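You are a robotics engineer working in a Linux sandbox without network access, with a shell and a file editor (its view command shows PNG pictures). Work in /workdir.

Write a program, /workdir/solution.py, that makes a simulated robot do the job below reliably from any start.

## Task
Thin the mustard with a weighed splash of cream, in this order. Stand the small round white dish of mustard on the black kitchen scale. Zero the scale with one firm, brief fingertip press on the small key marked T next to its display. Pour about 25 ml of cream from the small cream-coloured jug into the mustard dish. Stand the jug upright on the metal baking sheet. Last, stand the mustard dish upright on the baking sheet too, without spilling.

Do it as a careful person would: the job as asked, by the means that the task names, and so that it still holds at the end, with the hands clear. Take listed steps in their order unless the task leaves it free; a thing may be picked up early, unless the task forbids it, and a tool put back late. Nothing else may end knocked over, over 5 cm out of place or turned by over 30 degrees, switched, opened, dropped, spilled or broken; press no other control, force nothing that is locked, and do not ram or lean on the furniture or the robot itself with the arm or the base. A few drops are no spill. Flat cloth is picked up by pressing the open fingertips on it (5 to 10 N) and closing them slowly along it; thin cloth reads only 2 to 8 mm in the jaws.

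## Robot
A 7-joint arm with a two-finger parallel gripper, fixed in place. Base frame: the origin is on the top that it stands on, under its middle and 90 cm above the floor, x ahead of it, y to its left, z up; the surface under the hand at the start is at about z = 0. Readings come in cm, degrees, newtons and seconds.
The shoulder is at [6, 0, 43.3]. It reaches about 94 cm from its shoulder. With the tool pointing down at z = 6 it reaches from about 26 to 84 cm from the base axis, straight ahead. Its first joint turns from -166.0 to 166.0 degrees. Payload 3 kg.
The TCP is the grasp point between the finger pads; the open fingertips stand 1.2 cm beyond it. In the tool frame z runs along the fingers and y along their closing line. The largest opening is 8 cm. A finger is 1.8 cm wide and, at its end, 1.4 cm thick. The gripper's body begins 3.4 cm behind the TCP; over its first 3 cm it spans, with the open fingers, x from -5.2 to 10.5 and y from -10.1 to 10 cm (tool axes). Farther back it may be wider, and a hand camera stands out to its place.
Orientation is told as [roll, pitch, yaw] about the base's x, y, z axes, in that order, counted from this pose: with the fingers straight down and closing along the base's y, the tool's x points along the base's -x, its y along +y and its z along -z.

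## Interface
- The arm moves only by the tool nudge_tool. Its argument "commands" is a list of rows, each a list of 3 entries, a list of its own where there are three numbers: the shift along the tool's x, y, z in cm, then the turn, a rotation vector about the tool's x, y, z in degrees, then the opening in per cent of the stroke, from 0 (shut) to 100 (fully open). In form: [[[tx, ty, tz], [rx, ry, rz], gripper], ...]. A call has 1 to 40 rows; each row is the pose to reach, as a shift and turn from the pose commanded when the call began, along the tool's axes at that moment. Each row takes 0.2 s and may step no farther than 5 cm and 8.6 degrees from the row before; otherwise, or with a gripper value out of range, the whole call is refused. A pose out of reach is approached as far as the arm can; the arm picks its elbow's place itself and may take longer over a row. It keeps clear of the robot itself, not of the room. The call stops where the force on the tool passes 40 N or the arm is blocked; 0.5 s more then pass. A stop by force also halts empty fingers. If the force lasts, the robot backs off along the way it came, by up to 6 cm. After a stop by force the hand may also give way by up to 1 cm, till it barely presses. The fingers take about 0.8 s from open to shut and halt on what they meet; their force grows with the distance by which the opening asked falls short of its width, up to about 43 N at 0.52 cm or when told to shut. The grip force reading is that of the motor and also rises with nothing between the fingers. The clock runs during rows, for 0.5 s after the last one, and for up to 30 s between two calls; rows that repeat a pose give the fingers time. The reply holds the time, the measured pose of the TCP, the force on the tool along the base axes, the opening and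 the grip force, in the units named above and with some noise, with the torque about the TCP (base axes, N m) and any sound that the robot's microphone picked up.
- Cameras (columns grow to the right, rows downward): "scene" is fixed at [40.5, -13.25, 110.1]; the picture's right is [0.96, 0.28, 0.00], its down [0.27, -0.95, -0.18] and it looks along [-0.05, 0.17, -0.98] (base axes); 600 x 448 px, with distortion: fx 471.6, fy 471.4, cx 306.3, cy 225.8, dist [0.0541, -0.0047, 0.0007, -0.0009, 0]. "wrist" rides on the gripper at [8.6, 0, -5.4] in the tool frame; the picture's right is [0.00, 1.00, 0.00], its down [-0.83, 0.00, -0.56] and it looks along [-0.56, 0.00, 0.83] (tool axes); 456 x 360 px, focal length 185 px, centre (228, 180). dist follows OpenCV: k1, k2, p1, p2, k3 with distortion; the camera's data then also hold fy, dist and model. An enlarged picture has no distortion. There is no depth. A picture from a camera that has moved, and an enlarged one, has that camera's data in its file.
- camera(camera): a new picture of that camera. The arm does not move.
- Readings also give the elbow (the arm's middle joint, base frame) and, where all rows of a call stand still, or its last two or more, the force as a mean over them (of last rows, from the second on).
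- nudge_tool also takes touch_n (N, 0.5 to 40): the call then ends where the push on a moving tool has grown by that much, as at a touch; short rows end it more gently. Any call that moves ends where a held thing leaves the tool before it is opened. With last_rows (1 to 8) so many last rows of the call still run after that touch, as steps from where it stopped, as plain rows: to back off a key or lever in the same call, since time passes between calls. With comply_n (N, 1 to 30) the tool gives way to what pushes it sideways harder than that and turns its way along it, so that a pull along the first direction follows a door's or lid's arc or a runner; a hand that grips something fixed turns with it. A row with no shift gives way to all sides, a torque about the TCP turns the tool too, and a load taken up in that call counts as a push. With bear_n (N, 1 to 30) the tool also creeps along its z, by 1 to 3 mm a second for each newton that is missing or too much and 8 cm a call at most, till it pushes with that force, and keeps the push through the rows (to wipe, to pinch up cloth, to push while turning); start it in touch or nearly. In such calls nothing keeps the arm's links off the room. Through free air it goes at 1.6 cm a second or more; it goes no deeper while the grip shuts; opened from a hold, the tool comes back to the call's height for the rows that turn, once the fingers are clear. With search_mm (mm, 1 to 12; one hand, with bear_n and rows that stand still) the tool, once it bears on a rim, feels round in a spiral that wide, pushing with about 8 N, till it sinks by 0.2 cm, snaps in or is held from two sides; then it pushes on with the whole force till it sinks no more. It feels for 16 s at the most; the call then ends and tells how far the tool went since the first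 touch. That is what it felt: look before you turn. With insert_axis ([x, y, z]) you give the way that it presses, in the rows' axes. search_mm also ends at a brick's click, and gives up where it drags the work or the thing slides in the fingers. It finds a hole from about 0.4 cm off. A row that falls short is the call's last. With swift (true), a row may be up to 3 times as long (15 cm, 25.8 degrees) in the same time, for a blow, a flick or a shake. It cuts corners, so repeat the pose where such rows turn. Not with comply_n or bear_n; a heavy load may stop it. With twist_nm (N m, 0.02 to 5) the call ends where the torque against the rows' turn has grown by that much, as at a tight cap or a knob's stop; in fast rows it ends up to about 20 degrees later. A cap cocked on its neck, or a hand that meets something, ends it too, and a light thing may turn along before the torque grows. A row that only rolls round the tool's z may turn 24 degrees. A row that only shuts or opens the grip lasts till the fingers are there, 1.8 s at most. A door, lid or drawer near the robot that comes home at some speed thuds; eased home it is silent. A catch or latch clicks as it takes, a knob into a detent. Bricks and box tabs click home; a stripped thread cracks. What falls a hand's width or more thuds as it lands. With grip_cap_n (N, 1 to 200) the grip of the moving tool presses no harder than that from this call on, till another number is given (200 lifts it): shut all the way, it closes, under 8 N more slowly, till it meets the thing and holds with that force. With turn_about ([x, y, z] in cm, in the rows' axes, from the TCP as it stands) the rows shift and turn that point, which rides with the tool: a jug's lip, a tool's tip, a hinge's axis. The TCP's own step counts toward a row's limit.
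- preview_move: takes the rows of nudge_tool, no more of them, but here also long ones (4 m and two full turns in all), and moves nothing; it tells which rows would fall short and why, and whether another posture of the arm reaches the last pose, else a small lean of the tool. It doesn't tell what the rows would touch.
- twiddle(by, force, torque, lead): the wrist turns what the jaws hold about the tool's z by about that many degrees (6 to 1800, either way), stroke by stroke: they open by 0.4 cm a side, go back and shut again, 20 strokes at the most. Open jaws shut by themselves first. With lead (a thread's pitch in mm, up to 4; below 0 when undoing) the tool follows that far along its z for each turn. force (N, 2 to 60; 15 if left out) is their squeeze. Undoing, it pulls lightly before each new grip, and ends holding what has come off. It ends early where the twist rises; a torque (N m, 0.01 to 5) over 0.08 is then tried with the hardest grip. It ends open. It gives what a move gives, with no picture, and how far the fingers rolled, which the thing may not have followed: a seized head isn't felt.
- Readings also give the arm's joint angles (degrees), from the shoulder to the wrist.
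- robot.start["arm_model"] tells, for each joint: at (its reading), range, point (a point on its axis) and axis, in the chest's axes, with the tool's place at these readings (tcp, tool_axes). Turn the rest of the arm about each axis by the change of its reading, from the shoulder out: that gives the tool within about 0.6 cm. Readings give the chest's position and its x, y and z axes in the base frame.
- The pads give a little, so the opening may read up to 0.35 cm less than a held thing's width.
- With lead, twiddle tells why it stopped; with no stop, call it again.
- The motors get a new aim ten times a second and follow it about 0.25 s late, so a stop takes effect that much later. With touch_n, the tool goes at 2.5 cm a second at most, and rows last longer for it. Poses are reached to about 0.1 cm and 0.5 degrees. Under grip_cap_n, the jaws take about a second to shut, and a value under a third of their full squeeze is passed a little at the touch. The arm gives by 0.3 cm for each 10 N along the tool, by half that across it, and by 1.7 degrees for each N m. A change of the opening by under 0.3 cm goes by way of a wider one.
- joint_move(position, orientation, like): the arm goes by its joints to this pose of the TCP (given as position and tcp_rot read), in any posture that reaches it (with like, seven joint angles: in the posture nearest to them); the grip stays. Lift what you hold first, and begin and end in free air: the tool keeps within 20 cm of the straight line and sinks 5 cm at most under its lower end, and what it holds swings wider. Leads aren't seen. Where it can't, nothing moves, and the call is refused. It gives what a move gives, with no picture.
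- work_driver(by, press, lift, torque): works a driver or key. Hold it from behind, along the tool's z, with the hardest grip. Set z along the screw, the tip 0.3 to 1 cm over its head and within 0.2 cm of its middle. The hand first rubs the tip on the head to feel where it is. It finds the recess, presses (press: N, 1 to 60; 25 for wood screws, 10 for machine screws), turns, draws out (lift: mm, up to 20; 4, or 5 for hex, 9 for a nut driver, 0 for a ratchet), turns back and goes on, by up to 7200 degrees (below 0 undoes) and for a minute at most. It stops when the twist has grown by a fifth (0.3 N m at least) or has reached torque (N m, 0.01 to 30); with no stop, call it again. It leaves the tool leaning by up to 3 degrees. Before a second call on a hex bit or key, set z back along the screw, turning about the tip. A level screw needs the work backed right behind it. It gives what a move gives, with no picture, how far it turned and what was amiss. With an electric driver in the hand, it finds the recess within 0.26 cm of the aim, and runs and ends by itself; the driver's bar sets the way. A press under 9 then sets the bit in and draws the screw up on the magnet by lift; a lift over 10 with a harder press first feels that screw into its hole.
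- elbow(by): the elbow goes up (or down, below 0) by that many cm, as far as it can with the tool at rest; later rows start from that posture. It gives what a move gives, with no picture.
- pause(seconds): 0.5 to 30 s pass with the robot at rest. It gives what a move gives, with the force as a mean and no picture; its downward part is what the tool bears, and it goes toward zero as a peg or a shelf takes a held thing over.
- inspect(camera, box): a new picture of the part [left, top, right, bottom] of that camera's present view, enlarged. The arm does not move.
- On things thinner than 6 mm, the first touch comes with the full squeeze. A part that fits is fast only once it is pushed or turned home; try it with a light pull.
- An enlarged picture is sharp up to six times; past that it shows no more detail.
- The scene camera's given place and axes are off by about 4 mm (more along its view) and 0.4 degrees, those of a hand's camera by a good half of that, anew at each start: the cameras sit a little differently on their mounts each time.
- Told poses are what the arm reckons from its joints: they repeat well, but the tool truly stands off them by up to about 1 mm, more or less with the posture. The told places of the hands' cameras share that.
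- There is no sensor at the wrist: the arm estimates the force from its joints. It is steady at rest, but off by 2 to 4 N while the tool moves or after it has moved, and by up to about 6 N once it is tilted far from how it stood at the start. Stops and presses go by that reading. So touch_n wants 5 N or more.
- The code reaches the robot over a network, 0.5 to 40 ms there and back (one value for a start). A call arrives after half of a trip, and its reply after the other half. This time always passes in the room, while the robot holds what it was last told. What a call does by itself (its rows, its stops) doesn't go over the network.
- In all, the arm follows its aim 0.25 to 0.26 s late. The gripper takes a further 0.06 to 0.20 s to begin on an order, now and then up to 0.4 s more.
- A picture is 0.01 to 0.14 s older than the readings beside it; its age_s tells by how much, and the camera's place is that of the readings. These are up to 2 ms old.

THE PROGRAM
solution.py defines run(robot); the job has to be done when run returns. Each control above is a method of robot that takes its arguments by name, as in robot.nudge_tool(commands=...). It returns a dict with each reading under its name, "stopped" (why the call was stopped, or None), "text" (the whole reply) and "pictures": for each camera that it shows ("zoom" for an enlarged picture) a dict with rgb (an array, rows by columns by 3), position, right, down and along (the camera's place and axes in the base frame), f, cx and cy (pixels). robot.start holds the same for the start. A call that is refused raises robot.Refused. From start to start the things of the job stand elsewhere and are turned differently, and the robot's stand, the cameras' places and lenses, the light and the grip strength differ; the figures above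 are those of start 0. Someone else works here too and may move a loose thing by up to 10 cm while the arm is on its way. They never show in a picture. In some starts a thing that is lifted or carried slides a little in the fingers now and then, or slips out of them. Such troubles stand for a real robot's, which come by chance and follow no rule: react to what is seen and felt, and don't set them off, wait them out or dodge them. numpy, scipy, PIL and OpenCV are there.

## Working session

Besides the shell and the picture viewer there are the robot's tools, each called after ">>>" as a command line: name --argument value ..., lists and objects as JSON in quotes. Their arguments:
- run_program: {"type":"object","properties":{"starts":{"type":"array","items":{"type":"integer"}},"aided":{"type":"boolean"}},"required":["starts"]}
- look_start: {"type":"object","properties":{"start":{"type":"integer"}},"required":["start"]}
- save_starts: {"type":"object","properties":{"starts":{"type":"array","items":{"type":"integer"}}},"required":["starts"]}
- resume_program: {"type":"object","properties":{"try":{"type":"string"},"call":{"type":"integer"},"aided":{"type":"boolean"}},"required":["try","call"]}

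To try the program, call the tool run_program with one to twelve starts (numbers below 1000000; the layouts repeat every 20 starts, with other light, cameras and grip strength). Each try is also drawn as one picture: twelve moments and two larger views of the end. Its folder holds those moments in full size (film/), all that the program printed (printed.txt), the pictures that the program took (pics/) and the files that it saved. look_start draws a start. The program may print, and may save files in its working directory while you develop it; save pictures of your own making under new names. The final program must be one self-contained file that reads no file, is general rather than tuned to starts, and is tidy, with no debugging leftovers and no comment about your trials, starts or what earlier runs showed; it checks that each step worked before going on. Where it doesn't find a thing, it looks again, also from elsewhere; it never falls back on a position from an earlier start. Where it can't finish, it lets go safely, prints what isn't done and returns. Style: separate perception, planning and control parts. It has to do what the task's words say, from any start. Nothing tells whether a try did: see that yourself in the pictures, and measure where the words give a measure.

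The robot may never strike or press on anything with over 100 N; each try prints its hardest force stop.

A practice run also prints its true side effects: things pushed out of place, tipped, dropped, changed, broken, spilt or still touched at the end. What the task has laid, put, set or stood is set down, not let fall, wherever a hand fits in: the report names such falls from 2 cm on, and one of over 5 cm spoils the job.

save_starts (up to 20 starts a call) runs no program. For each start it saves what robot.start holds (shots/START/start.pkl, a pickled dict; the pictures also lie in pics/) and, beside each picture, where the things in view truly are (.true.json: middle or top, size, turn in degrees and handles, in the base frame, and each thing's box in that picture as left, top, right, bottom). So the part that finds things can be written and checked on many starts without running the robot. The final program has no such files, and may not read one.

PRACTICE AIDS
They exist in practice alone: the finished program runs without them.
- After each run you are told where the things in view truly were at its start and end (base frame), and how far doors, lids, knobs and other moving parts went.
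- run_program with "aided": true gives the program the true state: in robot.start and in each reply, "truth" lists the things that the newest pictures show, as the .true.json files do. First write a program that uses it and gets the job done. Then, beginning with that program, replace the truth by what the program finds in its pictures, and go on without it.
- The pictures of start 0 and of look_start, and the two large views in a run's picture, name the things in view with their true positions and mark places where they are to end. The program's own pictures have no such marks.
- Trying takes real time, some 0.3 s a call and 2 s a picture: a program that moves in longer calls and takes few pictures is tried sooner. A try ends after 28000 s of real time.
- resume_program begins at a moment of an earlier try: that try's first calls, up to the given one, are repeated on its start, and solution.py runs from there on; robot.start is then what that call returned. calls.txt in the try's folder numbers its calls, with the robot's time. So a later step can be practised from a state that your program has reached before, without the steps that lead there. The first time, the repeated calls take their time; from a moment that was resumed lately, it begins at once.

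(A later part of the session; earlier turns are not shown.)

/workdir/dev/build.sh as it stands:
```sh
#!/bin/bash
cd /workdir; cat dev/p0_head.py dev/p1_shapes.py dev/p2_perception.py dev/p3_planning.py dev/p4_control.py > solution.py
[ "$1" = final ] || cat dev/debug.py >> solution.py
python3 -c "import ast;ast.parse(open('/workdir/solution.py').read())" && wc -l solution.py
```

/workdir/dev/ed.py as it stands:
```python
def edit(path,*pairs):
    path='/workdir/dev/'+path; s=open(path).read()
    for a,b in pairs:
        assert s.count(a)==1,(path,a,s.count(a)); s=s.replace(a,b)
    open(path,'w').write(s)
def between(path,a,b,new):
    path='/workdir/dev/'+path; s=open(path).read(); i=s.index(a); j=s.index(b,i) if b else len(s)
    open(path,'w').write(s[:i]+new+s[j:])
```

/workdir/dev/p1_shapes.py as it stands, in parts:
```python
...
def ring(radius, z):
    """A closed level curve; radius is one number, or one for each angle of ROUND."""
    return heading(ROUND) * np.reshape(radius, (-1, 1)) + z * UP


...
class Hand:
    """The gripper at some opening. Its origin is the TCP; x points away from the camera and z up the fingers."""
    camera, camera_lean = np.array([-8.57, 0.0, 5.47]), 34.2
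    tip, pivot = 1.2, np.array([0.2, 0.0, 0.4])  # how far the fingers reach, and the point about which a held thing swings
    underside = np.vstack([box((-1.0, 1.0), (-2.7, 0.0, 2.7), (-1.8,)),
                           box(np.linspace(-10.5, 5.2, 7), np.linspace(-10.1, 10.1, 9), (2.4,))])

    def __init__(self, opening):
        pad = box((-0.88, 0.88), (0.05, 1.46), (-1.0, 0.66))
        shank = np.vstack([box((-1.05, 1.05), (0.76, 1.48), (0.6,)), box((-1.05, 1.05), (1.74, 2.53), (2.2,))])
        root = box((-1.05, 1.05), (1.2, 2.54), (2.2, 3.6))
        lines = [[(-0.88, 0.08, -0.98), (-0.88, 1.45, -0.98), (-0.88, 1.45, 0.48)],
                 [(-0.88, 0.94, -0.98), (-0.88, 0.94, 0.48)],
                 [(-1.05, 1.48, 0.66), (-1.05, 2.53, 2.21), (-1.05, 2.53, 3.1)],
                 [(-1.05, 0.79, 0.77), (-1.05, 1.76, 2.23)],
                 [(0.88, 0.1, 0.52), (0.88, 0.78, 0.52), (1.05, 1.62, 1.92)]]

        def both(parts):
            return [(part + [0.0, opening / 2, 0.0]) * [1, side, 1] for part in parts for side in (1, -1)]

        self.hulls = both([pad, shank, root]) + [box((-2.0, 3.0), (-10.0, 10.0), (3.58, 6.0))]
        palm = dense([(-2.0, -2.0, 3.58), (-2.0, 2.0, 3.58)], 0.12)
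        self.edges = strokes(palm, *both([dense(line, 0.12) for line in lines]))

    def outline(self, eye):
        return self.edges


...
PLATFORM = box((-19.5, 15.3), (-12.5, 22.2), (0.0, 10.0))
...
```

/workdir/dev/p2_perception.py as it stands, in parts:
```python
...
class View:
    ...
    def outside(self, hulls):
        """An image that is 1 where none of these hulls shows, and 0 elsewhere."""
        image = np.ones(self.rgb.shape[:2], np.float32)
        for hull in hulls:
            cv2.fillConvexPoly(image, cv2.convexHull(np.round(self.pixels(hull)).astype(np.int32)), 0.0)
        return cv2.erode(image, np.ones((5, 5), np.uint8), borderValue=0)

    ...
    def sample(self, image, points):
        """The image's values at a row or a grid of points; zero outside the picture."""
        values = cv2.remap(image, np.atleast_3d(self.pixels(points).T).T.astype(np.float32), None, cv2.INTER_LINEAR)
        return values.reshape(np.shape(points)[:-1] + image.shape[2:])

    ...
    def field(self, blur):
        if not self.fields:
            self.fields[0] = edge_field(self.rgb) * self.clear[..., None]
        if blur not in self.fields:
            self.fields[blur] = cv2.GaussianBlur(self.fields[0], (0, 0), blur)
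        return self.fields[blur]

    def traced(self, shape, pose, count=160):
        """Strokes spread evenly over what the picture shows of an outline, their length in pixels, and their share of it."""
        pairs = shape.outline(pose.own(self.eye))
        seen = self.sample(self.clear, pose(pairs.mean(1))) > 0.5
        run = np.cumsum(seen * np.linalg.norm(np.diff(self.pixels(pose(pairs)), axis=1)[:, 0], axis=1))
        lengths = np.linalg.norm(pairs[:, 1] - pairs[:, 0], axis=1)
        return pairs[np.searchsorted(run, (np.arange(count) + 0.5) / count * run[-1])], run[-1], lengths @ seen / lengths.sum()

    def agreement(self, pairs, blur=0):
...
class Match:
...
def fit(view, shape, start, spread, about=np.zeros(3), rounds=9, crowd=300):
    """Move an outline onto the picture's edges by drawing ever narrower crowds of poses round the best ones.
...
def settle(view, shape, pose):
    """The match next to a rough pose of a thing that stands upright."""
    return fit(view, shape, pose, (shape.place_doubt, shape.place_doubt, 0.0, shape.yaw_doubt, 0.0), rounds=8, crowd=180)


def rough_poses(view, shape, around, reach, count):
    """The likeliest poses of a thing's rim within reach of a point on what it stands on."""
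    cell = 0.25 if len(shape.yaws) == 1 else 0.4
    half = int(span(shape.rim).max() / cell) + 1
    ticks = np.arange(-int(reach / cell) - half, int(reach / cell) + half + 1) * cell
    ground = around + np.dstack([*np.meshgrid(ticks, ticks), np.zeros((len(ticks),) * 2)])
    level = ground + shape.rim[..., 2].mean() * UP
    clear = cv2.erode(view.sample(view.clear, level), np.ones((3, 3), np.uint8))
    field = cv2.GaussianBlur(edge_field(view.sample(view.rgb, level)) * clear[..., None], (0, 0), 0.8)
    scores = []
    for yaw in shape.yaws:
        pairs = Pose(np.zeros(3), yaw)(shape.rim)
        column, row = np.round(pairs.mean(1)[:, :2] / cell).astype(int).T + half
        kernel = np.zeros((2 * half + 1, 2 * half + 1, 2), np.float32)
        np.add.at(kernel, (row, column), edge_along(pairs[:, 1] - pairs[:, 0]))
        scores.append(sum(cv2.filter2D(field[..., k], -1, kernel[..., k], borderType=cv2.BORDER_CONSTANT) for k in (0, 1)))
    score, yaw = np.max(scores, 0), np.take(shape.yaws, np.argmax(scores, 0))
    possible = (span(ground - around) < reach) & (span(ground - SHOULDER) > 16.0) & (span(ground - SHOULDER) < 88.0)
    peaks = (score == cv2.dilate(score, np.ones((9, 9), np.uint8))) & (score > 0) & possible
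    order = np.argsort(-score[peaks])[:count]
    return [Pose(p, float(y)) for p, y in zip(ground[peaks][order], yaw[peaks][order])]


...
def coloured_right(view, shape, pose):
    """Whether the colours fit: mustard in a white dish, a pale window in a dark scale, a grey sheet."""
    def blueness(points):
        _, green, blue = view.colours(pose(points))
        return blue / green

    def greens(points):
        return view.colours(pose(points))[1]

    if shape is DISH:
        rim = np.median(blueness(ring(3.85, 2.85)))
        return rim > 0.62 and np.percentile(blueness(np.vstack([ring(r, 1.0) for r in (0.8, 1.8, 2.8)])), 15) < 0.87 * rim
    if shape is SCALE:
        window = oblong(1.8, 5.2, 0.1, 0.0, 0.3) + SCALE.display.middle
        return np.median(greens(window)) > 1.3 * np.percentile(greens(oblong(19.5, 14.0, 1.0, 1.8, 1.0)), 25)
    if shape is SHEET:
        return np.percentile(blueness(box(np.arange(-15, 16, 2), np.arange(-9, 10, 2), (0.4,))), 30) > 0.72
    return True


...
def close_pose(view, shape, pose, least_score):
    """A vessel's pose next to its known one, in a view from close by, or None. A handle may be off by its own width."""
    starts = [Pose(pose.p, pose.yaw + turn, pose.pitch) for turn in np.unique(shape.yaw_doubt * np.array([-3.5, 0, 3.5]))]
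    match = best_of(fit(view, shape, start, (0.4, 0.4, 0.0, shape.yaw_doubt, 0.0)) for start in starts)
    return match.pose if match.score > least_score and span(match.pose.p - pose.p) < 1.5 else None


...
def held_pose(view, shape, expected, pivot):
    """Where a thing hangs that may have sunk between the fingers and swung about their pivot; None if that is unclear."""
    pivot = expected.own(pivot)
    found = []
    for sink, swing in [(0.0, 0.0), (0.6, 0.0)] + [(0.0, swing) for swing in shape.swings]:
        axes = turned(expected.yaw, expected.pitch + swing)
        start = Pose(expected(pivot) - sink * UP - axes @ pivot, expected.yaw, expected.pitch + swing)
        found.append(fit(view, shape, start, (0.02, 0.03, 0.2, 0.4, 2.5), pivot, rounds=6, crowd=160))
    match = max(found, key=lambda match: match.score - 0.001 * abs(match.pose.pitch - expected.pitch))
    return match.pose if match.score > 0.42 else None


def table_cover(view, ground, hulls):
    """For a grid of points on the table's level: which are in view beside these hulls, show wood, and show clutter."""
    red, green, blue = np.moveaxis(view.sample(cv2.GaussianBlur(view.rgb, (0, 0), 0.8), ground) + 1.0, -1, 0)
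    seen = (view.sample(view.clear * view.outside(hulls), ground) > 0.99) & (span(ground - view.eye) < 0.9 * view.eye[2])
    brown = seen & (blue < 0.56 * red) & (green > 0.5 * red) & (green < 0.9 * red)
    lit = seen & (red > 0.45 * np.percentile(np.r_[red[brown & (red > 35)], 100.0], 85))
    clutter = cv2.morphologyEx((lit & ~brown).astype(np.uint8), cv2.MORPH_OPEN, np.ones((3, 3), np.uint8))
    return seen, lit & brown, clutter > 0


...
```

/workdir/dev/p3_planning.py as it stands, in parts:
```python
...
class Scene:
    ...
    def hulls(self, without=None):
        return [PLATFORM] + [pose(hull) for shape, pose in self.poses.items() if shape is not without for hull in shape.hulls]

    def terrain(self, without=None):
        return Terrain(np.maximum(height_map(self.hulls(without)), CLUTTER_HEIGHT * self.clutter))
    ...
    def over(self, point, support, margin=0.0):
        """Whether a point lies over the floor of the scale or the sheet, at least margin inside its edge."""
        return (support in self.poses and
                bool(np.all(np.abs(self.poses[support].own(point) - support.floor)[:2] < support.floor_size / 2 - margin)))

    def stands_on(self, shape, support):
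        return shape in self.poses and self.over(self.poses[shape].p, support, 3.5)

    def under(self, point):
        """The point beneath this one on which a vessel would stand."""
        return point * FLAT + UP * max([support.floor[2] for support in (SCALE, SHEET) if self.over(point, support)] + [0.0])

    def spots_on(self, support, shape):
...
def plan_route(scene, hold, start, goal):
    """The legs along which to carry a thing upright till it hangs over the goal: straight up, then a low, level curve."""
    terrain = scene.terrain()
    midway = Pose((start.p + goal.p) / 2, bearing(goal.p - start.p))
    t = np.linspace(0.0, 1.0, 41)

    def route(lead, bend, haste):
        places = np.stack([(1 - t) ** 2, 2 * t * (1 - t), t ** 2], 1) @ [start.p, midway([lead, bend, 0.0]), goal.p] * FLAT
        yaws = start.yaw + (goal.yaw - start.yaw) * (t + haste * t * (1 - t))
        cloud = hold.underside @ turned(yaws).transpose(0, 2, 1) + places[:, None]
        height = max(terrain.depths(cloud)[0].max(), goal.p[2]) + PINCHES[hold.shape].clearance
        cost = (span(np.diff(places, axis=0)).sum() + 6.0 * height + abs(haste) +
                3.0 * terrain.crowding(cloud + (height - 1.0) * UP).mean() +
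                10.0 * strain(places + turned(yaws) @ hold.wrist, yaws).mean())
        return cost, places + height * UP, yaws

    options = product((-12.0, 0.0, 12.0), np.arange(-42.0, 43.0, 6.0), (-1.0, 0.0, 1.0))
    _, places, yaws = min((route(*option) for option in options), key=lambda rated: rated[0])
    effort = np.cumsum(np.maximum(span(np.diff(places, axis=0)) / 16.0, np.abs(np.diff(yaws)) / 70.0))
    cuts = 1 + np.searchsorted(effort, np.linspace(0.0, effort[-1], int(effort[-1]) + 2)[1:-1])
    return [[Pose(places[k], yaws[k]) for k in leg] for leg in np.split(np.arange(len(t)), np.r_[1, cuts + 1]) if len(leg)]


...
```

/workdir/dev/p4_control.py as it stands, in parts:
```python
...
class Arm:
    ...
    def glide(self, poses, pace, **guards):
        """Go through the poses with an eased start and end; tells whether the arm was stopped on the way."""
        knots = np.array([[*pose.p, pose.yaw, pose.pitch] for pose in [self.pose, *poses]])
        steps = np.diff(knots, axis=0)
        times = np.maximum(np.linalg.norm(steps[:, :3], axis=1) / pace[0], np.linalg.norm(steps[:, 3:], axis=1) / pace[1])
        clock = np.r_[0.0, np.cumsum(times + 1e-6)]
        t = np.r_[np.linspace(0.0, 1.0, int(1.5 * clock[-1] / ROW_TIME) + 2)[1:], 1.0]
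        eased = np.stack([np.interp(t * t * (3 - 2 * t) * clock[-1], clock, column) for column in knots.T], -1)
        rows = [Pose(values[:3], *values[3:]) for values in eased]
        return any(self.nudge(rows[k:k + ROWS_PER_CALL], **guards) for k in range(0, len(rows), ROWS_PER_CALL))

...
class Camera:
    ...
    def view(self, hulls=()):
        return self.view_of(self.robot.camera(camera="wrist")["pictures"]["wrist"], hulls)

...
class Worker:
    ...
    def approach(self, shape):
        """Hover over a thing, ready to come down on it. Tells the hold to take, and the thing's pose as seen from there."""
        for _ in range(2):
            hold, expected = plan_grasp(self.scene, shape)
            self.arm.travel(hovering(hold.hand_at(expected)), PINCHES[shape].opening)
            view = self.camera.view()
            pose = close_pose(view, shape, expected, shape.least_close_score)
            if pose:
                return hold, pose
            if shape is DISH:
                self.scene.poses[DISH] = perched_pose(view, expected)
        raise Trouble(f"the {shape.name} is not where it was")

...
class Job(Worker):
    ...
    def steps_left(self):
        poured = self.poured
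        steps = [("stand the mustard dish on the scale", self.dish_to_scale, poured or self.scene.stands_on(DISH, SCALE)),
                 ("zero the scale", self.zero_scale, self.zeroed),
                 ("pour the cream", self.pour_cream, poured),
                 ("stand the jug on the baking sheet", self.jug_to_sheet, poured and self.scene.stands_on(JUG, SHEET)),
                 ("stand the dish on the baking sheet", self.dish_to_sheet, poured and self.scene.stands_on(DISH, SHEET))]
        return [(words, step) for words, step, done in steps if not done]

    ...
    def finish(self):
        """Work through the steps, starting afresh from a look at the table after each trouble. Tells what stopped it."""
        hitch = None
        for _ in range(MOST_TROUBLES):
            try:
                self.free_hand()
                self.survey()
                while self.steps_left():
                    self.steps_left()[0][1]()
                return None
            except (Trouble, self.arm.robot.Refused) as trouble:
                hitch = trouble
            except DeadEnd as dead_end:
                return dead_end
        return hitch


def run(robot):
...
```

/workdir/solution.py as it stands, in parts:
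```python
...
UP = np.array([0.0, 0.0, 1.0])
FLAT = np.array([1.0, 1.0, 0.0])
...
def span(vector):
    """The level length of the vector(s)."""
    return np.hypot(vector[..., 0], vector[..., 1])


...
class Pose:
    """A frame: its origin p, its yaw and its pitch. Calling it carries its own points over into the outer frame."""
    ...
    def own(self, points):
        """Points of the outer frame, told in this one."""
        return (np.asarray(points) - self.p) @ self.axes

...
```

```bash
cd /workdir && cat > /tmp/e2.py <<'EOF'
exec(open('/workdir/dev/ed.py').read())
edit('p1_shapes.py',
("""    tip, pivot = 1.2, np.array([0.2, 0.0, 0.4])  # how far the fingers reach, and the point about which a held thing swings
""", """    tip = 1.2                          # how far the fingers reach
    pivot = np.array([0.2, 0.0, 0.4])  # the point about which a held thing swings
"""))
edit('p2_perception.py',
('"""Strokes spread evenly over what the picture shows of an outline, their length in pixels, and their share of it."""',
 '"""Strokes spread evenly over what shows of an outline, their length in pixels, and their share of it."""'),
("""        return pairs[np.searchsorted(run, (np.arange(count) + 0.5) / count * run[-1])], run[-1], lengths @ seen / lengths.sum()
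""", """        chosen = np.searchsorted(run, (np.arange(count) + 0.5) / count * run[-1])
        return pairs[chosen], run[-1], lengths @ seen / lengths.sum()
"""),
("""    return fit(view, shape, pose, (shape.place_doubt, shape.place_doubt, 0.0, shape.yaw_doubt, 0.0), rounds=8, crowd=180)
""", """    spread = shape.place_doubt, shape.place_doubt, 0.0, shape.yaw_doubt, 0.0
    return fit(view, shape, pose, spread, rounds=8, crowd=180)
"""),
("""        scores.append(sum(cv2.filter2D(field[..., k], -1, kernel[..., k], borderType=cv2.BORDER_CONSTANT) for k in (0, 1)))
""", """        scores.append(sum(cv2.filter2D(field[..., k], -1, kernel[..., k], borderType=cv2.BORDER_CONSTANT)
                          for k in (0, 1)))
"""),
("""        rim = np.median(blueness(ring(3.85, 2.85)))
        return rim > 0.62 and np.percentile(blueness(np.vstack([ring(r, 1.0) for r in (0.8, 1.8, 2.8)])), 15) < 0.87 * rim
""", """        rim = np.median(blueness(ring(3.85, 2.85)))
        filling = np.percentile(blueness(np.vstack([ring(r, 1.0) for r in (0.8, 1.8, 2.8)])), 15)
        return rim > 0.62 and filling < 0.87 * rim
"""),
("""    starts = [Pose(pose.p, pose.yaw + turn, pose.pitch) for turn in np.unique(shape.yaw_doubt * np.array([-3.5, 0, 3.5]))]
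""", """    turns = np.unique(shape.yaw_doubt * np.array([-3.5, 0.0, 3.5]))
    starts = [Pose(pose.p, pose.yaw + turn, pose.pitch) for turn in turns]
"""),
('"""Where a thing hangs that may have sunk between the fingers and swung about their pivot; None if that is unclear."""',
 '"""Where a thing hangs that may have sunk between the fingers and swung about their pivot; None if unclear."""'),
("""    seen = (view.sample(view.clear * view.outside(hulls), ground) > 0.99) & (span(ground - view.eye) < 0.9 * view.eye[2])
""", """    near = span(ground - view.eye) < 0.9 * view.eye[2]
    seen = near & (view.sample(view.clear * view.outside(hulls), ground) > 0.99)
"""))
edit('p3_planning.py',
("""        return [PLATFORM] + [pose(hull) for shape, pose in self.poses.items() if shape is not without for hull in shape.hulls]
""", """        return [PLATFORM] + [pose(hull) for shape, pose in self.poses.items() if shape is not without
                             for hull in shape.hulls]
"""),
("""        return (support in self.poses and
                bool(np.all(np.abs(self.poses[support].own(point) - support.floor)[:2] < support.floor_size / 2 - margin)))
""", """        if support not in self.poses:
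            return False
        off_middle = np.abs(self.poses[support].own(point) - support.floor)[:2]
        return bool(np.all(off_middle < support.floor_size / 2 - margin))
"""),
("""        return point * FLAT + UP * max([support.floor[2] for support in (SCALE, SHEET) if self.over(point, support)] + [0.0])
""", """        floors = [support.floor[2] for support in (SCALE, SHEET) if self.over(point, support)]
        return point * FLAT + UP * max(floors, default=0.0)
"""),
('"""The legs along which to carry a thing upright till it hangs over the goal: straight up, then a low, level curve."""',
 '"""The legs along which to carry a thing till it hangs over the goal: straight up, then a low, level curve."""'),
("""    t = np.linspace(0.0, 1.0, 41)

""", """    t = np.linspace(0.0, 1.0, 41)
    blend = np.stack([(1 - t) ** 2, 2 * t * (1 - t), t ** 2], 1)

"""),
("places = np.stack([(1 - t) ** 2, 2 * t * (1 - t), t ** 2], 1) @ [start.p,", "places = blend @ [start.p,"),
("""    return [[Pose(places[k], yaws[k]) for k in leg] for leg in np.split(np.arange(len(t)), np.r_[1, cuts + 1]) if len(leg)]
""", """    legs = np.split(np.arange(len(t)), np.r_[1, cuts + 1])
    return [[Pose(places[k], yaws[k]) for k in leg] for leg in legs if len(leg)]
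"""))
edit('p4_control.py',
("""        times = np.maximum(np.linalg.norm(steps[:, :3], axis=1) / pace[0], np.linalg.norm(steps[:, 3:], axis=1) / pace[1])
""", """        shifts, turns = np.linalg.norm(steps[:, :3], axis=1), np.linalg.norm(steps[:, 3:], axis=1)
        times = np.maximum(shifts / pace[0], turns / pace[1])
"""),
('''"""Hover over a thing, ready to come down on it. Tells the hold to take, and the thing's pose as seen from there."""''',
 '''"""Hover over a thing, ready to come down. Tells the hold to take, and the thing's pose as seen from there."""'''),
("""        poured = self.poured
        steps = [("stand the mustard dish on the scale", self.dish_to_scale, poured or self.scene.stands_on(DISH, SCALE)),
""", """        poured, stands_on = self.poured, self.scene.stands_on
        steps = [("stand the mustard dish on the scale", self.dish_to_scale, poured or stands_on(DISH, SCALE)),
"""),
("poured and self.scene.stands_on(JUG, SHEET))", "poured and stands_on(JUG, SHEET))"),
("poured and self.scene.stands_on(DISH, SHEET))", "poured and stands_on(DISH, SHEET))"),
('"""Work through the steps, starting afresh from a look at the table after each trouble. Tells what stopped it."""',
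 '"""Work through the steps, with a fresh look at the table after each trouble. Tells what stopped it."""'))
EOF
python3 /tmp/e2.py && dev/build.sh final && awk 'length>120 {print FNR": "length}' solution.py | wc -l; cp solution.py dev/solution_v5.py; dev/build.sh
```

```text
1297 solution.py
17
1370 solution.py
```

>>> run_program --starts '[60,61,62,63,64,65,66,67,68,69,70,71]'

```text
start 60: the program ran to its end; ended at 299 s after 188 calls; force stops 0; side effects: none; picture: runs/021_start60/film.png
truly, at the start (base frame, cm): mustard dish middle [52.8, 33.8, 1.6], turned -176.0 degrees; kitchen scale pan top [54.8, 17.0, 1.8], turned -90.0 degrees; kitchen scale tare button middle [44.4, 11.5, 1.9], slid to -0.0 (shut 0.0, open 0.2); milk jug middle [21.8, 22.1, 5.0], turned 151.0 degrees; baking sheet top [48.5, -9.5, 0.4], turned 0.0 degrees; baking sheet middle [48.5, -9.5, 0.9], turned 0.0 degrees; whisk middle [25.0, -10.5, 2.7], turned -87.0 degrees; tongs middle [18.9, -11.2, 1.5], turned -92.0 degrees; teaspoon middle [22.5, 7.0, 0.7], turned -2.0 degrees
truly, at the end (base frame, cm): mustard dish middle [40.4, -9.7, 2.0], turned 156.0 degrees; kitchen scale pan top [54.8, 17.0, 1.8], turned -90.0 degrees; kitchen scale tare button middle [44.4, 11.5, 1.9], slid to -0.0 (shut 0.0, open 0.2); milk jug middle [55.4, -8.3, 5.4], turned -122.0 degrees; baking sheet top [48.5, -9.5, 0.4], turned 0.0 degrees; baking sheet middle [48.5, -9.5, 0.9], turned 0.0 degrees; whisk middle [25.0, -10.5, 2.7], turned -87.0 degrees; kitchen scale middle [53.0, 17.0, 0.9], turned -90.0 degrees; tongs middle [18.9, -11.2, 1.5], turned -92.0 degrees; teaspoon middle [22.5, 7.0, 0.7], turned -2.0 degrees; spoon middle [24.5, 11.5, 0.9], turned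 6.0 degrees
truly, parts that move: kitchen scale tare button slides from 0 (shut) to 2 (open) mm: -0 at the start, -0 to -0 on the way, -0 at the end
trouble: pour_cream the arm fell short of its aim
Done: 24 g of cream is in the mustard; the jug and the dish stand on the baking sheet.

start 61: the program ran to its end; ended at 294 s after 188 calls; force stops 0; side effects: none; picture: runs/021_start61/film.png
truly, at the start (base frame, cm): mustard dish middle [43.3, 47.5, 1.6], turned -96.0 degrees; kitchen scale pan top [54.8, 17.0, 1.8], turned -90.0 degrees; kitchen scale tare button middle [44.4, 11.5, 1.9], slid to -0.0 (shut 0.0, open 0.2); milk jug middle [13.3, 33.4, 5.0], turned -174.0 degrees; baking sheet top [48.5, -9.5, 0.4], turned 0.0 degrees; small glass bowl middle [31.4, 55.8, 2.3], turned -90.0 degrees; spoon middle [24.5, 11.5, 0.9], turned 6.0 degrees; teaspoon middle [22.5, 7.0, 0.7], turned -2.0 degrees
truly, at the end (base frame, cm): mustard dish middle [40.2, -6.4, 2.0], turned -172.0 degrees; kitchen scale pan top [54.8, 17.0, 1.8], turned -90.0 degrees; kitchen scale tare button middle [44.4, 11.5, 1.9], slid to -0.0 (shut 0.0, open 0.2); milk jug middle [55.0, -7.9, 5.4], turned -122.0 degrees; baking sheet top [48.5, -9.5, 0.4], turned 0.0 degrees; baking sheet middle [48.5, -9.5, 0.9], turned 0.0 degrees; whisk middle [25.0, -10.5, 2.7], turned -87.0 degrees; kitchen scale middle [53.0, 17.0, 0.9], turned -90.0 degrees; tongs middle [18.9, -11.2, 1.5], turned -92.0 degrees; teaspoon middle [22.5, 7.0, 0.7], turned -2.0 degrees; spoon middle [24.5, 11.5, 0.9], turned 6.0 degrees
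truly, parts that move: kitchen scale tare button slides from 0 (shut) to 2 (open) mm: -0 at the start, -0 to -0 on the way, -0 at the end
trouble: stand_on the baking sheet may have been moved
Done: 25 g of cream is in the mustard; the jug and the dish stand on the baking sheet.

start 62: the program ran to its end; ended at 232 s after 162 calls; force stops 0; side effects: none; picture: runs/021_start62/film.png
truly, at the start (base frame, cm): mustard dish middle [62.0, 29.8, 1.6], turned -147.0 degrees; kitchen scale pan top [54.8, 12.0, 1.8], turned -90.0 degrees; kitchen scale tare button middle [44.4, 6.5, 1.9], slid to -0.0 (shut 0.0, open 0.2); milk jug middle [16.3, 29.5, 5.0], turned -82.0 degrees; baking sheet top [48.5, -14.5, 0.4], turned 0.0 degrees; kitchen scale middle [53.0, 12.0, 0.9], turned -90.0 degrees; baking sheet middle [48.5, -14.5, 0.9], turned 0.0 degrees; spoon middle [24.5, 6.5, 0.9], turned 6.0 degrees; teaspoon middle [22.5, 2.0, 0.7], turned -2.0 degrees; whisk middle [25.0, -15.5, 2.7], turned -87.0 degrees
truly, at the end (base frame, cm): mustard dish middle [40.2, -14.7, 2.0], turned -147.0 degrees; kitchen scale pan top [54.8, 12.0, 1.8], turned -90.0 degrees; kitchen scale tare button middle [44.4, 6.5, 1.9], slid to -0.0 (shut 0.0, open 0.2); milk jug middle [55.1, -13.4, 5.4], turned -122.0 degrees; baking sheet top [48.5, -14.5, 0.4], turned 0.0 degrees; baking sheet middle [48.5, -14.5, 0.9], turned 0.0 degrees; whisk middle [25.0, -15.5, 2.7], turned -87.0 degrees; kitchen scale middle [53.0, 12.0, 0.9], turned -90.0 degrees; tongs middle [18.9, -16.2, 1.5], turned -92.0 degrees; teaspoon middle [22.5, 2.0, 0.7], turned -2.0 degrees; spoon middle [24.5, 6.5, 0.9], turned 6.0 degrees
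truly, parts that move: kitchen scale tare button slides from 0 (shut) to 2 (open) mm: -0 at the start, -0 to -0 on the way, -0 at the end
Done: 26 g of cream is in the mustard; the jug and the dish stand on the baking sheet.

start 63: the program ran to its end; ended at 231 s after 149 calls; force stops 0; side effects: none; picture: runs/021_start63/film.png
truly, at the start (base frame, cm): mustard dish middle [44.3, 38.4, 1.6], turned -89.0 degrees; kitchen scale pan top [54.8, 12.0, 1.8], turned -90.0 degrees; kitchen scale tare button middle [44.4, 6.5, 1.9], slid to -0.0 (shut 0.0, open 0.2); milk jug middle [22.5, 28.1, 5.0], turned 7.0 degrees; baking sheet top [55.1, -15.0, 0.4], turned 170.0 degrees; kitchen scale middle [53.0, 12.0, 0.9], turned -90.0 degrees; baking sheet middle [55.1, -15.0, 0.9], turned 170.0 degrees; spoon middle [24.5, 6.5, 0.9], turned 6.0 degrees; teaspoon middle [22.5, 2.0, 0.7], turned -2.0 degrees; whisk middle [25.0, -15.5, 2.7], turned -87.0 degrees; tongs middle [18.9, -16.2, 1.5], turned -92.0 degrees
truly, at the end (base frame, cm): mustard dish middle [62.9, -16.5, 2.0], turned 174.0 degrees; kitchen scale pan top [54.8, 12.0, 1.8], turned -90.0 degrees; kitchen scale tare button middle [44.4, 6.5, 1.9], slid to -0.0 (shut 0.0, open 0.2); milk jug middle [46.6, -12.2, 5.4], turned -122.0 degrees; baking sheet top [55.1, -15.0, 0.4], turned 170.0 degrees; baking sheet middle [55.1, -15.0, 0.9], turned 170.0 degrees; kitchen scale middle [53.0, 12.0, 0.9], turned -90.0 degrees; whisk middle [25.0, -15.5, 2.7], turned -87.0 degrees; teaspoon middle [22.5, 2.0, 0.7], turned -2.0 degrees; tongs middle [18.9, -16.2, 1.5], turned -92.0 degrees; spoon middle [24.5, 6.5, 0.9], turned 6.0 degrees
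truly, parts that move: kitchen scale tare button slides from 0 (shut) to 2 (open) mm: -0 at the start, -0 to -0 on the way, -0 at the end
Done: 25 g of cream is in the mustard; the jug and the dish stand on the baking sheet.

start 64: the program ran to its end; ended at 252 s after 165 calls; force stops 0; side effects: none; picture: runs/021_start64/film.png
truly, at the start (base frame, cm): mustard dish middle [36.5, 44.3, 1.6], turned 72.0 degrees; kitchen scale pan top [54.8, 17.0, 1.8], turned -90.0 degrees; kitchen scale tare button middle [44.4, 11.5, 1.9], slid to -0.0 (shut 0.0, open 0.2); milk jug middle [14.6, 45.4, 5.0], turned 125.0 degrees; baking sheet top [48.5, -9.5, 0.4], turned 0.0 degrees; spoon middle [24.5, 11.5, 0.9], turned 6.0 degrees; small glass bowl middle [31.4, 55.8, 2.3], turned -90.0 degrees; teaspoon middle [22.5, 7.0, 0.7], turned -2.0 degrees
truly, at the end (base frame, cm): mustard dish middle [40.1, -9.7, 2.0], turned 41.0 degrees; kitchen scale pan top [54.8, 17.0, 1.8], turned -90.0 degrees; kitchen scale tare button middle [44.4, 11.5, 1.9], slid to -0.0 (shut 0.0, open 0.2); milk jug middle [55.2, -7.8, 5.4], turned -122.0 degrees; baking sheet top [48.5, -9.5, 0.4], turned 0.0 degrees; baking sheet middle [48.5, -9.5, 0.9], turned 0.0 degrees; whisk middle [25.0, -10.5, 2.7], turned -87.0 degrees; kitchen scale middle [53.0, 17.0, 0.9], turned -90.0 degrees; tongs middle [18.9, -11.2, 1.5], turned -92.0 degrees; teaspoon middle [22.5, 7.0, 0.7], turned -2.0 degrees; spoon middle [24.5, 11.5, 0.9], turned 6.0 degrees
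truly, parts that move: kitchen scale tare button slides from 0 (shut) to 2 (open) mm: -0 at the start, -0 to -0 on the way, -0 at the end
Done: 25 g of cream is in the mustard; the jug and the dish stand on the baking sheet.

start 65: the program ran to its end; ended at 238 s after 156 calls; force stops 0; side effects: none; picture: runs/021_start65/film.png
truly, at the start (base frame, cm): mustard dish middle [54.2, 35.0, 1.6], turned -176.0 degrees; kitchen scale pan top [54.8, 17.0, 1.8], turned -90.0 degrees; kitchen scale tare button middle [44.4, 11.5, 1.9], slid to -0.0 (shut 0.0, open 0.2); milk jug middle [40.7, 43.2, 5.0], turned 134.0 degrees; baking sheet top [48.5, -9.5, 0.4], turned 0.0 degrees; kitchen scale middle [53.0, 17.0, 0.9], turned -90.0 degrees; spoon middle [24.5, 11.5, 0.9], turned 6.0 degrees; baking sheet middle [48.5, -9.5, 0.9], turned 0.0 degrees; whisk middle [25.0, -10.5, 2.7], turned -87.0 degrees
truly, at the end (base frame, cm): mustard dish middle [40.9, -9.6, 2.0], turned 154.0 degrees; kitchen scale pan top [54.8, 17.0, 1.8], turned -90.0 degrees; kitchen scale tare button middle [44.4, 11.5, 1.9], slid to -0.0 (shut 0.0, open 0.2); milk jug middle [55.0, -8.2, 5.4], turned -122.0 degrees; baking sheet top [48.5, -9.5, 0.4], turned 0.0 degrees; baking sheet middle [48.5, -9.5, 0.9], turned 0.0 degrees; whisk middle [25.0, -10.5, 2.7], turned -87.0 degrees; kitchen scale middle [53.0, 17.0, 0.9], turned -90.0 degrees; tongs middle [18.9, -11.2, 1.5], turned -92.0 degrees; teaspoon middle [22.5, 7.0, 0.7], turned -2.0 degrees; spoon middle [24.5, 11.5, 0.9], turned 6.0 degrees
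truly, parts that move: kitchen scale tare button slides from 0 (shut) to 2 (open) mm: -0 at the start, -0 to -0 on the way, -0 at the end
Done: 25 g of cream is in the mustard; the jug and the dish stand on the baking sheet.

start 66: the program ran to its end; ended at 232 s after 152 calls; force stops 0; side effects: none; picture: runs/021_start66/film.png
truly, at the start (base frame, cm): mustard dish middle [56.3, -8.6, 1.6], turned 167.0 degrees; kitchen scale pan top [50.8, -26.7, 1.8], turned -135.0 degrees; kitchen scale tare button middle [39.5, -23.3, 1.9], slid to -0.0 (shut 0.0, open 0.2); milk jug middle [25.0, 14.5, 5.0], turned 108.0 degrees; baking sheet top [27.6, -41.0, 0.4], turned -45.0 degrees; baking sheet middle [27.6, -41.0, 0.9], turned -45.0 degrees; whisk middle [10.3, -25.1, 2.7], turned -132.0 degrees; teaspoon middle [20.9, -11.0, 0.7], turned -47.0 degrees; kitchen scale middle [49.5, -25.4, 0.9], turned -135.0 degrees; tongs middle [5.5, -21.3, 1.5], turned -137.0 degrees; spoon middle [25.5, -9.2, 0.9], turned -39.0 degrees
truly, at the end (base frame, cm): mustard dish middle [21.9, -35.0, 2.0], turned 162.0 degrees; kitchen scale pan top [50.8, -26.7, 1.8], turned -135.0 degrees; kitchen scale tare button middle [39.5, -23.3, 1.9], slid to -0.0 (shut 0.0, open 0.2); milk jug middle [33.5, -44.4, 5.4], turned -166.0 degrees; baking sheet top [27.6, -41.0, 0.4], turned -45.0 degrees; baking sheet middle [27.6, -41.0, 0.9], turned -45.0 degrees; whisk middle [10.3, -25.1, 2.7], turned -132.0 degrees; kitchen scale middle [49.5, -25.4, 0.9], turned -135.0 degrees; tongs middle [5.5, -21.3, 1.5], turned -137.0 degrees; teaspoon middle [20.9, -11.0, 0.7], turned -47.0 degrees; spoon middle [25.5, -9.2, 0.9], turned -39.0 degrees
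truly, parts that move: kitchen scale tare button slides from 0 (shut) to 2 (open) mm: -0 at the start, -0 to -0 on the way, -0 at the end
Done: 26 g of cream is in the mustard; the jug and the dish stand on the baking sheet.

start 67: the program ran to its end; ended at 230 s after 148 calls; force stops 0; side effects: none; picture: runs/021_start67/film.png
truly, at the start (base frame, cm): mustard dish middle [60.7, -15.4, 1.6], turned 32.0 degrees; kitchen scale pan top [50.8, -26.7, 1.8], turned -135.0 degrees; kitchen scale tare button middle [39.5, -23.3, 1.9], slid to -0.0 (shut 0.0, open 0.2); milk jug middle [52.7, 7.5, 5.0], turned 109.0 degrees; baking sheet top [30.1, -47.7, 0.4], turned -47.0 degrees; whisk middle [10.3, -25.1, 2.7], turned -132.0 degrees; tongs middle [5.5, -21.3, 1.5], turned -137.0 degrees; baking sheet middle [30.1, -47.7, 0.9], turned -47.0 degrees; teaspoon middle [20.9, -11.0, 0.7], turned -47.0 degrees
truly, at the end (base frame, cm): mustard dish middle [37.7, -51.5, 2.0], turned -58.0 degrees; kitchen scale pan top [50.8, -26.7, 1.8], turned -135.0 degrees; kitchen scale tare button middle [39.5, -23.3, 1.9], slid to -0.0 (shut 0.0, open 0.2); milk jug middle [25.1, -40.0, 5.4], turned -167.0 degrees; baking sheet top [30.1, -47.7, 0.4], turned -47.0 degrees; baking sheet middle [30.1, -47.7, 0.9], turned -47.0 degrees; kitchen scale middle [49.5, -25.4, 0.9], turned -135.0 degrees; whisk middle [10.3, -25.1, 2.7], turned -132.0 degrees; tongs middle [5.5, -21.3, 1.5], turned -137.0 degrees
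truly, parts that move: kitchen scale tare button slides from 0 (shut) to 2 (open) mm: -0 at the start, -0 to -0 on the way, -0 at the end
Done: 25 g of cream is in the mustard; the jug and the dish stand on the baking sheet.

start 68: the program ran to its end; ended at 288 s after 177 calls; force stops 0; side effects: none; picture: runs/021_start68/film.png
truly, at the start (base frame, cm): mustard dish middle [39.4, 43.2, 1.6], turned 44.0 degrees; kitchen scale pan top [54.8, 17.0, 1.8], turned -90.0 degrees; kitchen scale tare button middle [44.4, 11.5, 1.9], slid to -0.0 (shut 0.0, open 0.2); milk jug middle [15.9, 39.5, 5.0], turned 106.0 degrees; baking sheet top [51.3, -13.8, 0.4], turned 175.0 degrees; small glass bowl middle [31.4, 55.8, 2.3], turned -90.0 degrees; spoon middle [24.5, 11.5, 0.9], turned 6.0 degrees
truly, at the end (base frame, cm): mustard dish middle [59.5, -11.3, 2.0], turned -56.0 degrees; kitchen scale pan top [54.8, 17.0, 1.8], turned -90.0 degrees; kitchen scale tare button middle [44.4, 11.5, 1.9], slid to -0.0 (shut 0.0, open 0.2); milk jug middle [42.3, -11.7, 5.4], turned -122.0 degrees; baking sheet top [51.3, -13.8, 0.4], turned 175.0 degrees; baking sheet middle [51.3, -13.8, 0.9], turned 175.0 degrees; whisk middle [25.0, -10.5, 2.7], turned -87.0 degrees; kitchen scale middle [53.0, 17.0, 0.9], turned -90.0 degrees; tongs middle [18.9, -11.2, 1.5], turned -92.0 degrees; teaspoon middle [22.5, 7.0, 0.7], turned -2.0 degrees; spoon middle [24.5, 11.5, 0.9], turned 6.0 degrees
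truly, parts that move: kitchen scale tare button slides from 0 (shut) to 2 (open) mm: -0 at the start, -0 to -0 on the way, -0 at the end
trouble: carry stopped in row 12: the held thing left the tool; the commanded pose is now the measured one
Done: 25 g of cream is in the mustard; the jug and the dish stand on the baking sheet.

start 69: the program ran to its end; ended at 268 s after 174 calls; force stops 0; side effects: none; picture: runs/021_start69/film.png
truly, at the start (base frame, cm): mustard dish middle [66.0, 37.1, 1.6], turned 170.0 degrees; kitchen scale pan top [54.8, 22.0, 1.8], turned -90.0 degrees; kitchen scale tare button middle [44.4, 16.5, 1.9], slid to -0.0 (shut 0.0, open 0.2); milk jug middle [28.0, 31.0, 5.0], turned -104.0 degrees; baking sheet top [53.2, -9.2, 0.4], turned -177.0 degrees; spoon middle [24.5, 16.5, 0.9], turned 6.0 degrees; teaspoon middle [22.5, 12.0, 0.7], turned -2.0 degrees
truly, at the end (base frame, cm): mustard dish middle [61.1, -5.8, 2.0], turned 95.0 degrees; kitchen scale pan top [54.8, 22.0, 1.8], turned -90.0 degrees; kitchen scale tare button middle [44.4, 16.5, 1.9], slid to -0.0 (shut 0.0, open 0.2); milk jug middle [43.9, -8.4, 5.4], turned -122.0 degrees; baking sheet top [53.2, -9.2, 0.4], turned -177.0 degrees; baking sheet middle [53.2, -9.2, 0.9], turned -177.0 degrees; whisk middle [25.0, -5.5, 2.7], turned -87.0 degrees; kitchen scale middle [53.0, 22.0, 0.9], turned -90.0 degrees; tongs middle [18.9, -6.2, 1.5], turned -92.0 degrees
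truly, parts that move: kitchen scale tare button slides from 0 (shut) to 2 (open) mm: -0 at the start, -0 to -0 on the way, -0 at the end
trouble: carry stopped in row 11: the held thing left the tool; the commanded pose is now the measured one
Done: 25 g of cream is in the mustard; the jug and the dish stand on the baking sheet.

start 70: the program ran to its end; ended at 334 s after 194 calls; force stops 0; side effects: none; picture: runs/021_start70/film.png
truly, at the start (base frame, cm): mustard dish middle [65.8, 27.0, 1.6], turned -93.0 degrees; kitchen scale pan top [54.8, 12.0, 1.8], turned -90.0 degrees; kitchen scale tare button middle [44.4, 6.5, 1.9], slid to -0.0 (shut 0.0, open 0.2); milk jug middle [13.0, 30.6, 5.0], turned 138.0 degrees; baking sheet top [48.5, -14.5, 0.4], turned 0.0 degrees; baking sheet middle [48.5, -14.5, 0.9], turned 0.0 degrees; whisk middle [25.0, -15.5, 2.7], turned -87.0 degrees; tongs middle [18.9, -16.2, 1.5], turned -92.0 degrees
truly, at the end (base frame, cm): mustard dish middle [40.2, -11.4, 2.0], turned -111.0 degrees; kitchen scale pan top [54.8, 12.0, 1.8], turned -90.0 degrees; kitchen scale tare button middle [44.4, 6.5, 1.9], slid to -0.0 (shut 0.0, open 0.2); milk jug middle [55.3, -13.0, 5.4], turned -122.0 degrees; baking sheet top [48.5, -14.5, 0.4], turned 0.0 degrees; baking sheet middle [48.5, -14.5, 0.9], turned 0.0 degrees; whisk middle [25.0, -15.5, 2.7], turned -87.0 degrees; kitchen scale middle [53.0, 12.0, 0.9], turned -90.0 degrees; tongs middle [18.9, -16.2, 1.5], turned -92.0 degrees; teaspoon middle [22.5, 2.0, 0.7], turned -2.0 degrees; spoon middle [24.5, 6.5, 0.9], turned 6.0 degrees
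truly, parts that move: kitchen scale tare button slides from 0 (shut) to 2 (open) mm: -0 at the start, -0 to -0 on the way, -0 at the end
trouble: carry stopped in row 8: the held thing left the tool; the commanded pose is now the measured one
trouble: carry stopped in row 7: the held thing left the tool; the commanded pose is now the measured one
Done: 25 g of cream is in the mustard; the jug and the dish stand on the baking sheet.

start 71: the program ran to its end; ended at 285 s after 185 calls; force stops 0; side effects: none; picture: runs/021_start71/film.png
truly, at the start (base frame, cm): mustard dish middle [55.8, 40.3, 1.6], turned -30.0 degrees; kitchen scale pan top [54.8, 22.0, 1.8], turned -90.0 degrees; kitchen scale tare button middle [44.4, 16.5, 1.9], slid to -0.0 (shut 0.0, open 0.2); milk jug middle [19.4, 41.0, 5.0], turned -100.0 degrees; baking sheet top [48.5, -4.5, 0.4], turned 0.0 degrees; spoon middle [24.5, 16.5, 0.9], turned 6.0 degrees; teaspoon middle [22.5, 12.0, 0.7], turned -2.0 degrees; kitchen scale middle [53.0, 22.0, 0.9], turned -90.0 degrees; small glass bowl middle [31.4, 60.8, 2.3], turned -90.0 degrees
truly, at the end (base frame, cm): mustard dish middle [41.1, -1.4, 2.0], turned -151.0 degrees; kitchen scale pan top [54.8, 22.0, 1.8], turned -90.0 degrees; kitchen scale tare button middle [44.4, 16.5, 1.9], slid to -0.0 (shut 0.0, open 0.2); milk jug middle [55.2, -3.0, 5.4], turned -122.0 degrees; baking sheet top [48.5, -4.5, 0.4], turned 0.0 degrees; baking sheet middle [48.5, -4.5, 0.9], turned 0.0 degrees; whisk middle [25.0, -5.5, 2.7], turned -87.0 degrees; kitchen scale middle [53.0, 22.0, 0.9], turned -90.0 degrees; tongs middle [18.9, -6.2, 1.5], turned -92.0 degrees; teaspoon middle [22.5, 12.0, 0.7],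 turned -2.0 degrees; spoon middle [24.5, 16.5, 0.9], turned 6.0 degrees
truly, parts that move: kitchen scale tare button slides from 0 (shut) to 2 (open) mm: -0 at the start, -0 to -0 on the way, -0 at the end
trouble: stand_on the baking sheet may have been moved
Done: 26 g of cream is in the mustard; the jug and the dish stand on the baking sheet.
```

```bash
cd /workdir && cp dev/solution_v5.py solution.py && for s in 60 61 71; do echo "=== $s"; grep -n -B14 -A6 'TROUBLE' runs/021_start$s/log.txt | cut -c1-200 | grep -v 'best\|pic ' ; done
```

```text
=== 60
155-      close_pose view mustard dish P([56.8, 16.8, 1.8] y58 p0) 0.50 -> P([56.9, 17.0, 1.8] y58 p0)
156- 113.9 P([46.6, 0.9, 12.6] y58 p-4) w1.25 g41 q [-37, 44, 48, 127, 120, -33, -182] F [0, 0, -4]  
158-      held_pose view jug P([50.0, 6.0, 4.4] y58 p0) [46.74, 1.05, 12.98] -> P([49.7, 5.6, 3.9] y57 p4)
160-   HOLD H([4.95, -0.04, -9.01] sw7.9 L0.23)
161- 116.4 P([47.5, 2.4, 14.0] y58 p4) w1.25 g41 q [-7, 37, 18, 116, 154, -33, -208] F [0, -1, -4]  
162- 118.3 P([46.6, 0.8, 12.6] y58 p-8) w1.25 g41 q [-27, 37, 32, 124, 148, -23, -210] F [1, 0, -3]  
164-      held_pose view jug P([49.9, 5.9, 4.3] y58 p0) [46.69, 0.87, 13.01] -> P([49.9, 6.0, 4.4] y57 p-1)
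166:!! TROUBLE pour_cream the arm fell short of its aim
167->> free_hand
168-      plan_place Scene H([4.95, -0.04, -9.01] sw7.9 L0.23) P([49.9, 5.9, 4.3] y58 p0) array(60, 3) -> P([48.0, 34.0, 0.0] y43 p0)
169->> carry P([48.0, 34.0, 0.0] y43 p0)
170-      plan_route Scene H([4.95, -0.04, -9.01] sw7.9 L0.23) P([49.9, 5.9, 4.3] y58 p0) P([48.0, 34.0, 0.0] y43 p0) -> [[P([49.9, 5.9, 4.8] y58 p0)] [9.. P([45.0, 16.1, 4.8] y54 p0)] [12.. P([42.5, 
171- 120.4 P([46.6, 0.8, 13.0] y58 p-8) w1.25 g42 q [-29, 37, 34, 124, 146, -24, -207] F [0, -1, -4]  
=== 61
318- 213.4 P([55.4, 20.4, 7.5] y20 p-0) w0.53 g33 q [23, 38, -1, 126, 2, 16, 1] F [-1, 0, -2]  
320-      held_pose view mustard dish P([56.8, 16.7, 4.4] y20 p0) [55.54, 20.51, 7.92] -> P([56.8, 16.7, 4.4] y22 p-0)
322- 216.2 P([46.2, 10.9, 7.6] y-3 p-0) w0.53 g33 q [19, 31, -1, 147, 10, 2, 10] F [2, 2, -1]  
324-      held_pose view mustard dish P([46.1, 6.9, 4.4] y-3 p-0) [46.37, 10.93, 7.96] -> P([46.0, 6.9, 4.5] y-4 p-0)
326- 219.2 P([41.8, -2.8, 7.5] y-25 p-0) w0.53 g33 q [-4, 28, 2, 156, 13, -5, 10] F [1, 1, -3]  
328-      held_pose view mustard dish P([40.2, -6.5, 4.4] y-25 p-0) [41.98, -2.93, 7.94] -> P([40.2, -6.5, 4.4] y-24 p-0)
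331-      still_there view baking sheet P([48.2, -9.5, 0.0] y0 p0) -> False
332:!! TROUBLE stand_on the baking sheet may have been moved
333->> free_hand
334-      plan_place Scene H([0.07, -4.0, -3.13] sw0.0 L0.18) P([40.2, -6.5, 4.4] y-25 p-0) array(60, 3) -> P([32.0, 22.0, 0.0] y-25 p0)
335->> carry P([32.0, 22.0, 0.0] y-25 p0)
336-      plan_route Scene H([0.07, -4.0, -3.13] sw0.0 L0.18) P([40.2, -6.5, 4.4] y-25 p0) P([32.0, 22.0, 0.0] y-25 p0) -> [[P([40.2, -6.5, 4.4] y-25 p0)] [27.. P([38.6, 8.4, 4.4] y-25 p0)] [13.. P([3
337- 221.3 P([41.8, -2.8, 7.5] y-25 p-0) w0.53 g33 q [-4, 28, 2, 156, 13, -5, 10] F [1, 2, -3]  
=== 71
305- 200.3 P([54.5, 25.1, 7.4] y30 p-0) w0.50 g30 q [17, 40, 8, 123, -17, 18, 9] F [0, 1, -2]  
307-      held_pose view mustard dish P([56.5, 21.6, 4.4] y30 p0) [54.68, 25.23, 7.8] -> P([56.5, 21.7, 4.4] y29 p-0)
309- 203.1 P([45.7, 15.8, 7.4] y8 p-0) w0.50 g30 q [18, 32, 1, 145, -12, 3, 24] F [0, 1, -2]  
311-      held_pose view mustard dish P([46.2, 11.8, 4.4] y8 p-0) [45.94, 15.82, 7.8] -> P([46.3, 11.8, 4.4] y9 p-1)
313- 206.0 P([42.1, 2.5, 7.4] y-15 p-0) w0.50 g30 q [4, 29, -2, 156, -8, -5, 26] F [0, 1, 0]  
315-      held_pose view mustard dish P([41.0, -1.4, 4.4] y-15 p0) [42.27, 2.43, 7.8] -> P([41.1, -1.4, 4.4] y-13 p-0)
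318-      still_there view baking sheet P([49.0, -4.5, 0.0] y-0 p0) -> False
319:!! TROUBLE stand_on the baking sheet may have been moved
320->> free_hand
321-      plan_place Scene H([-0.06, -4.01, -3.01] sw0.2 L0.00) P([41.0, -1.4, 4.4] y-15 p0) array(60, 3) -> P([34.0, 34.0, 0.0] y-15 p0)
322->> carry P([34.0, 34.0, 0.0] y-15 p0)
323-      plan_route Scene H([-0.06, -4.01, -3.01] sw0.2 L0.00) P([41.0, -1.4, 4.4] y-15 p0) P([34.0, 34.0, 0.0] y-15 p0) -> [[P([41.0, -1.4, 4.4] y-15 p0)] [20.. P([38.7, 10.4, 4.4] y-15 p0)] [12.. P
324- 208.1 P([42.1, 2.5, 7.5] y-15 p-0) w0.50 g30 q [4, 29, -2, 156, -8, -5, 26] F [0, 1, -2]  
```

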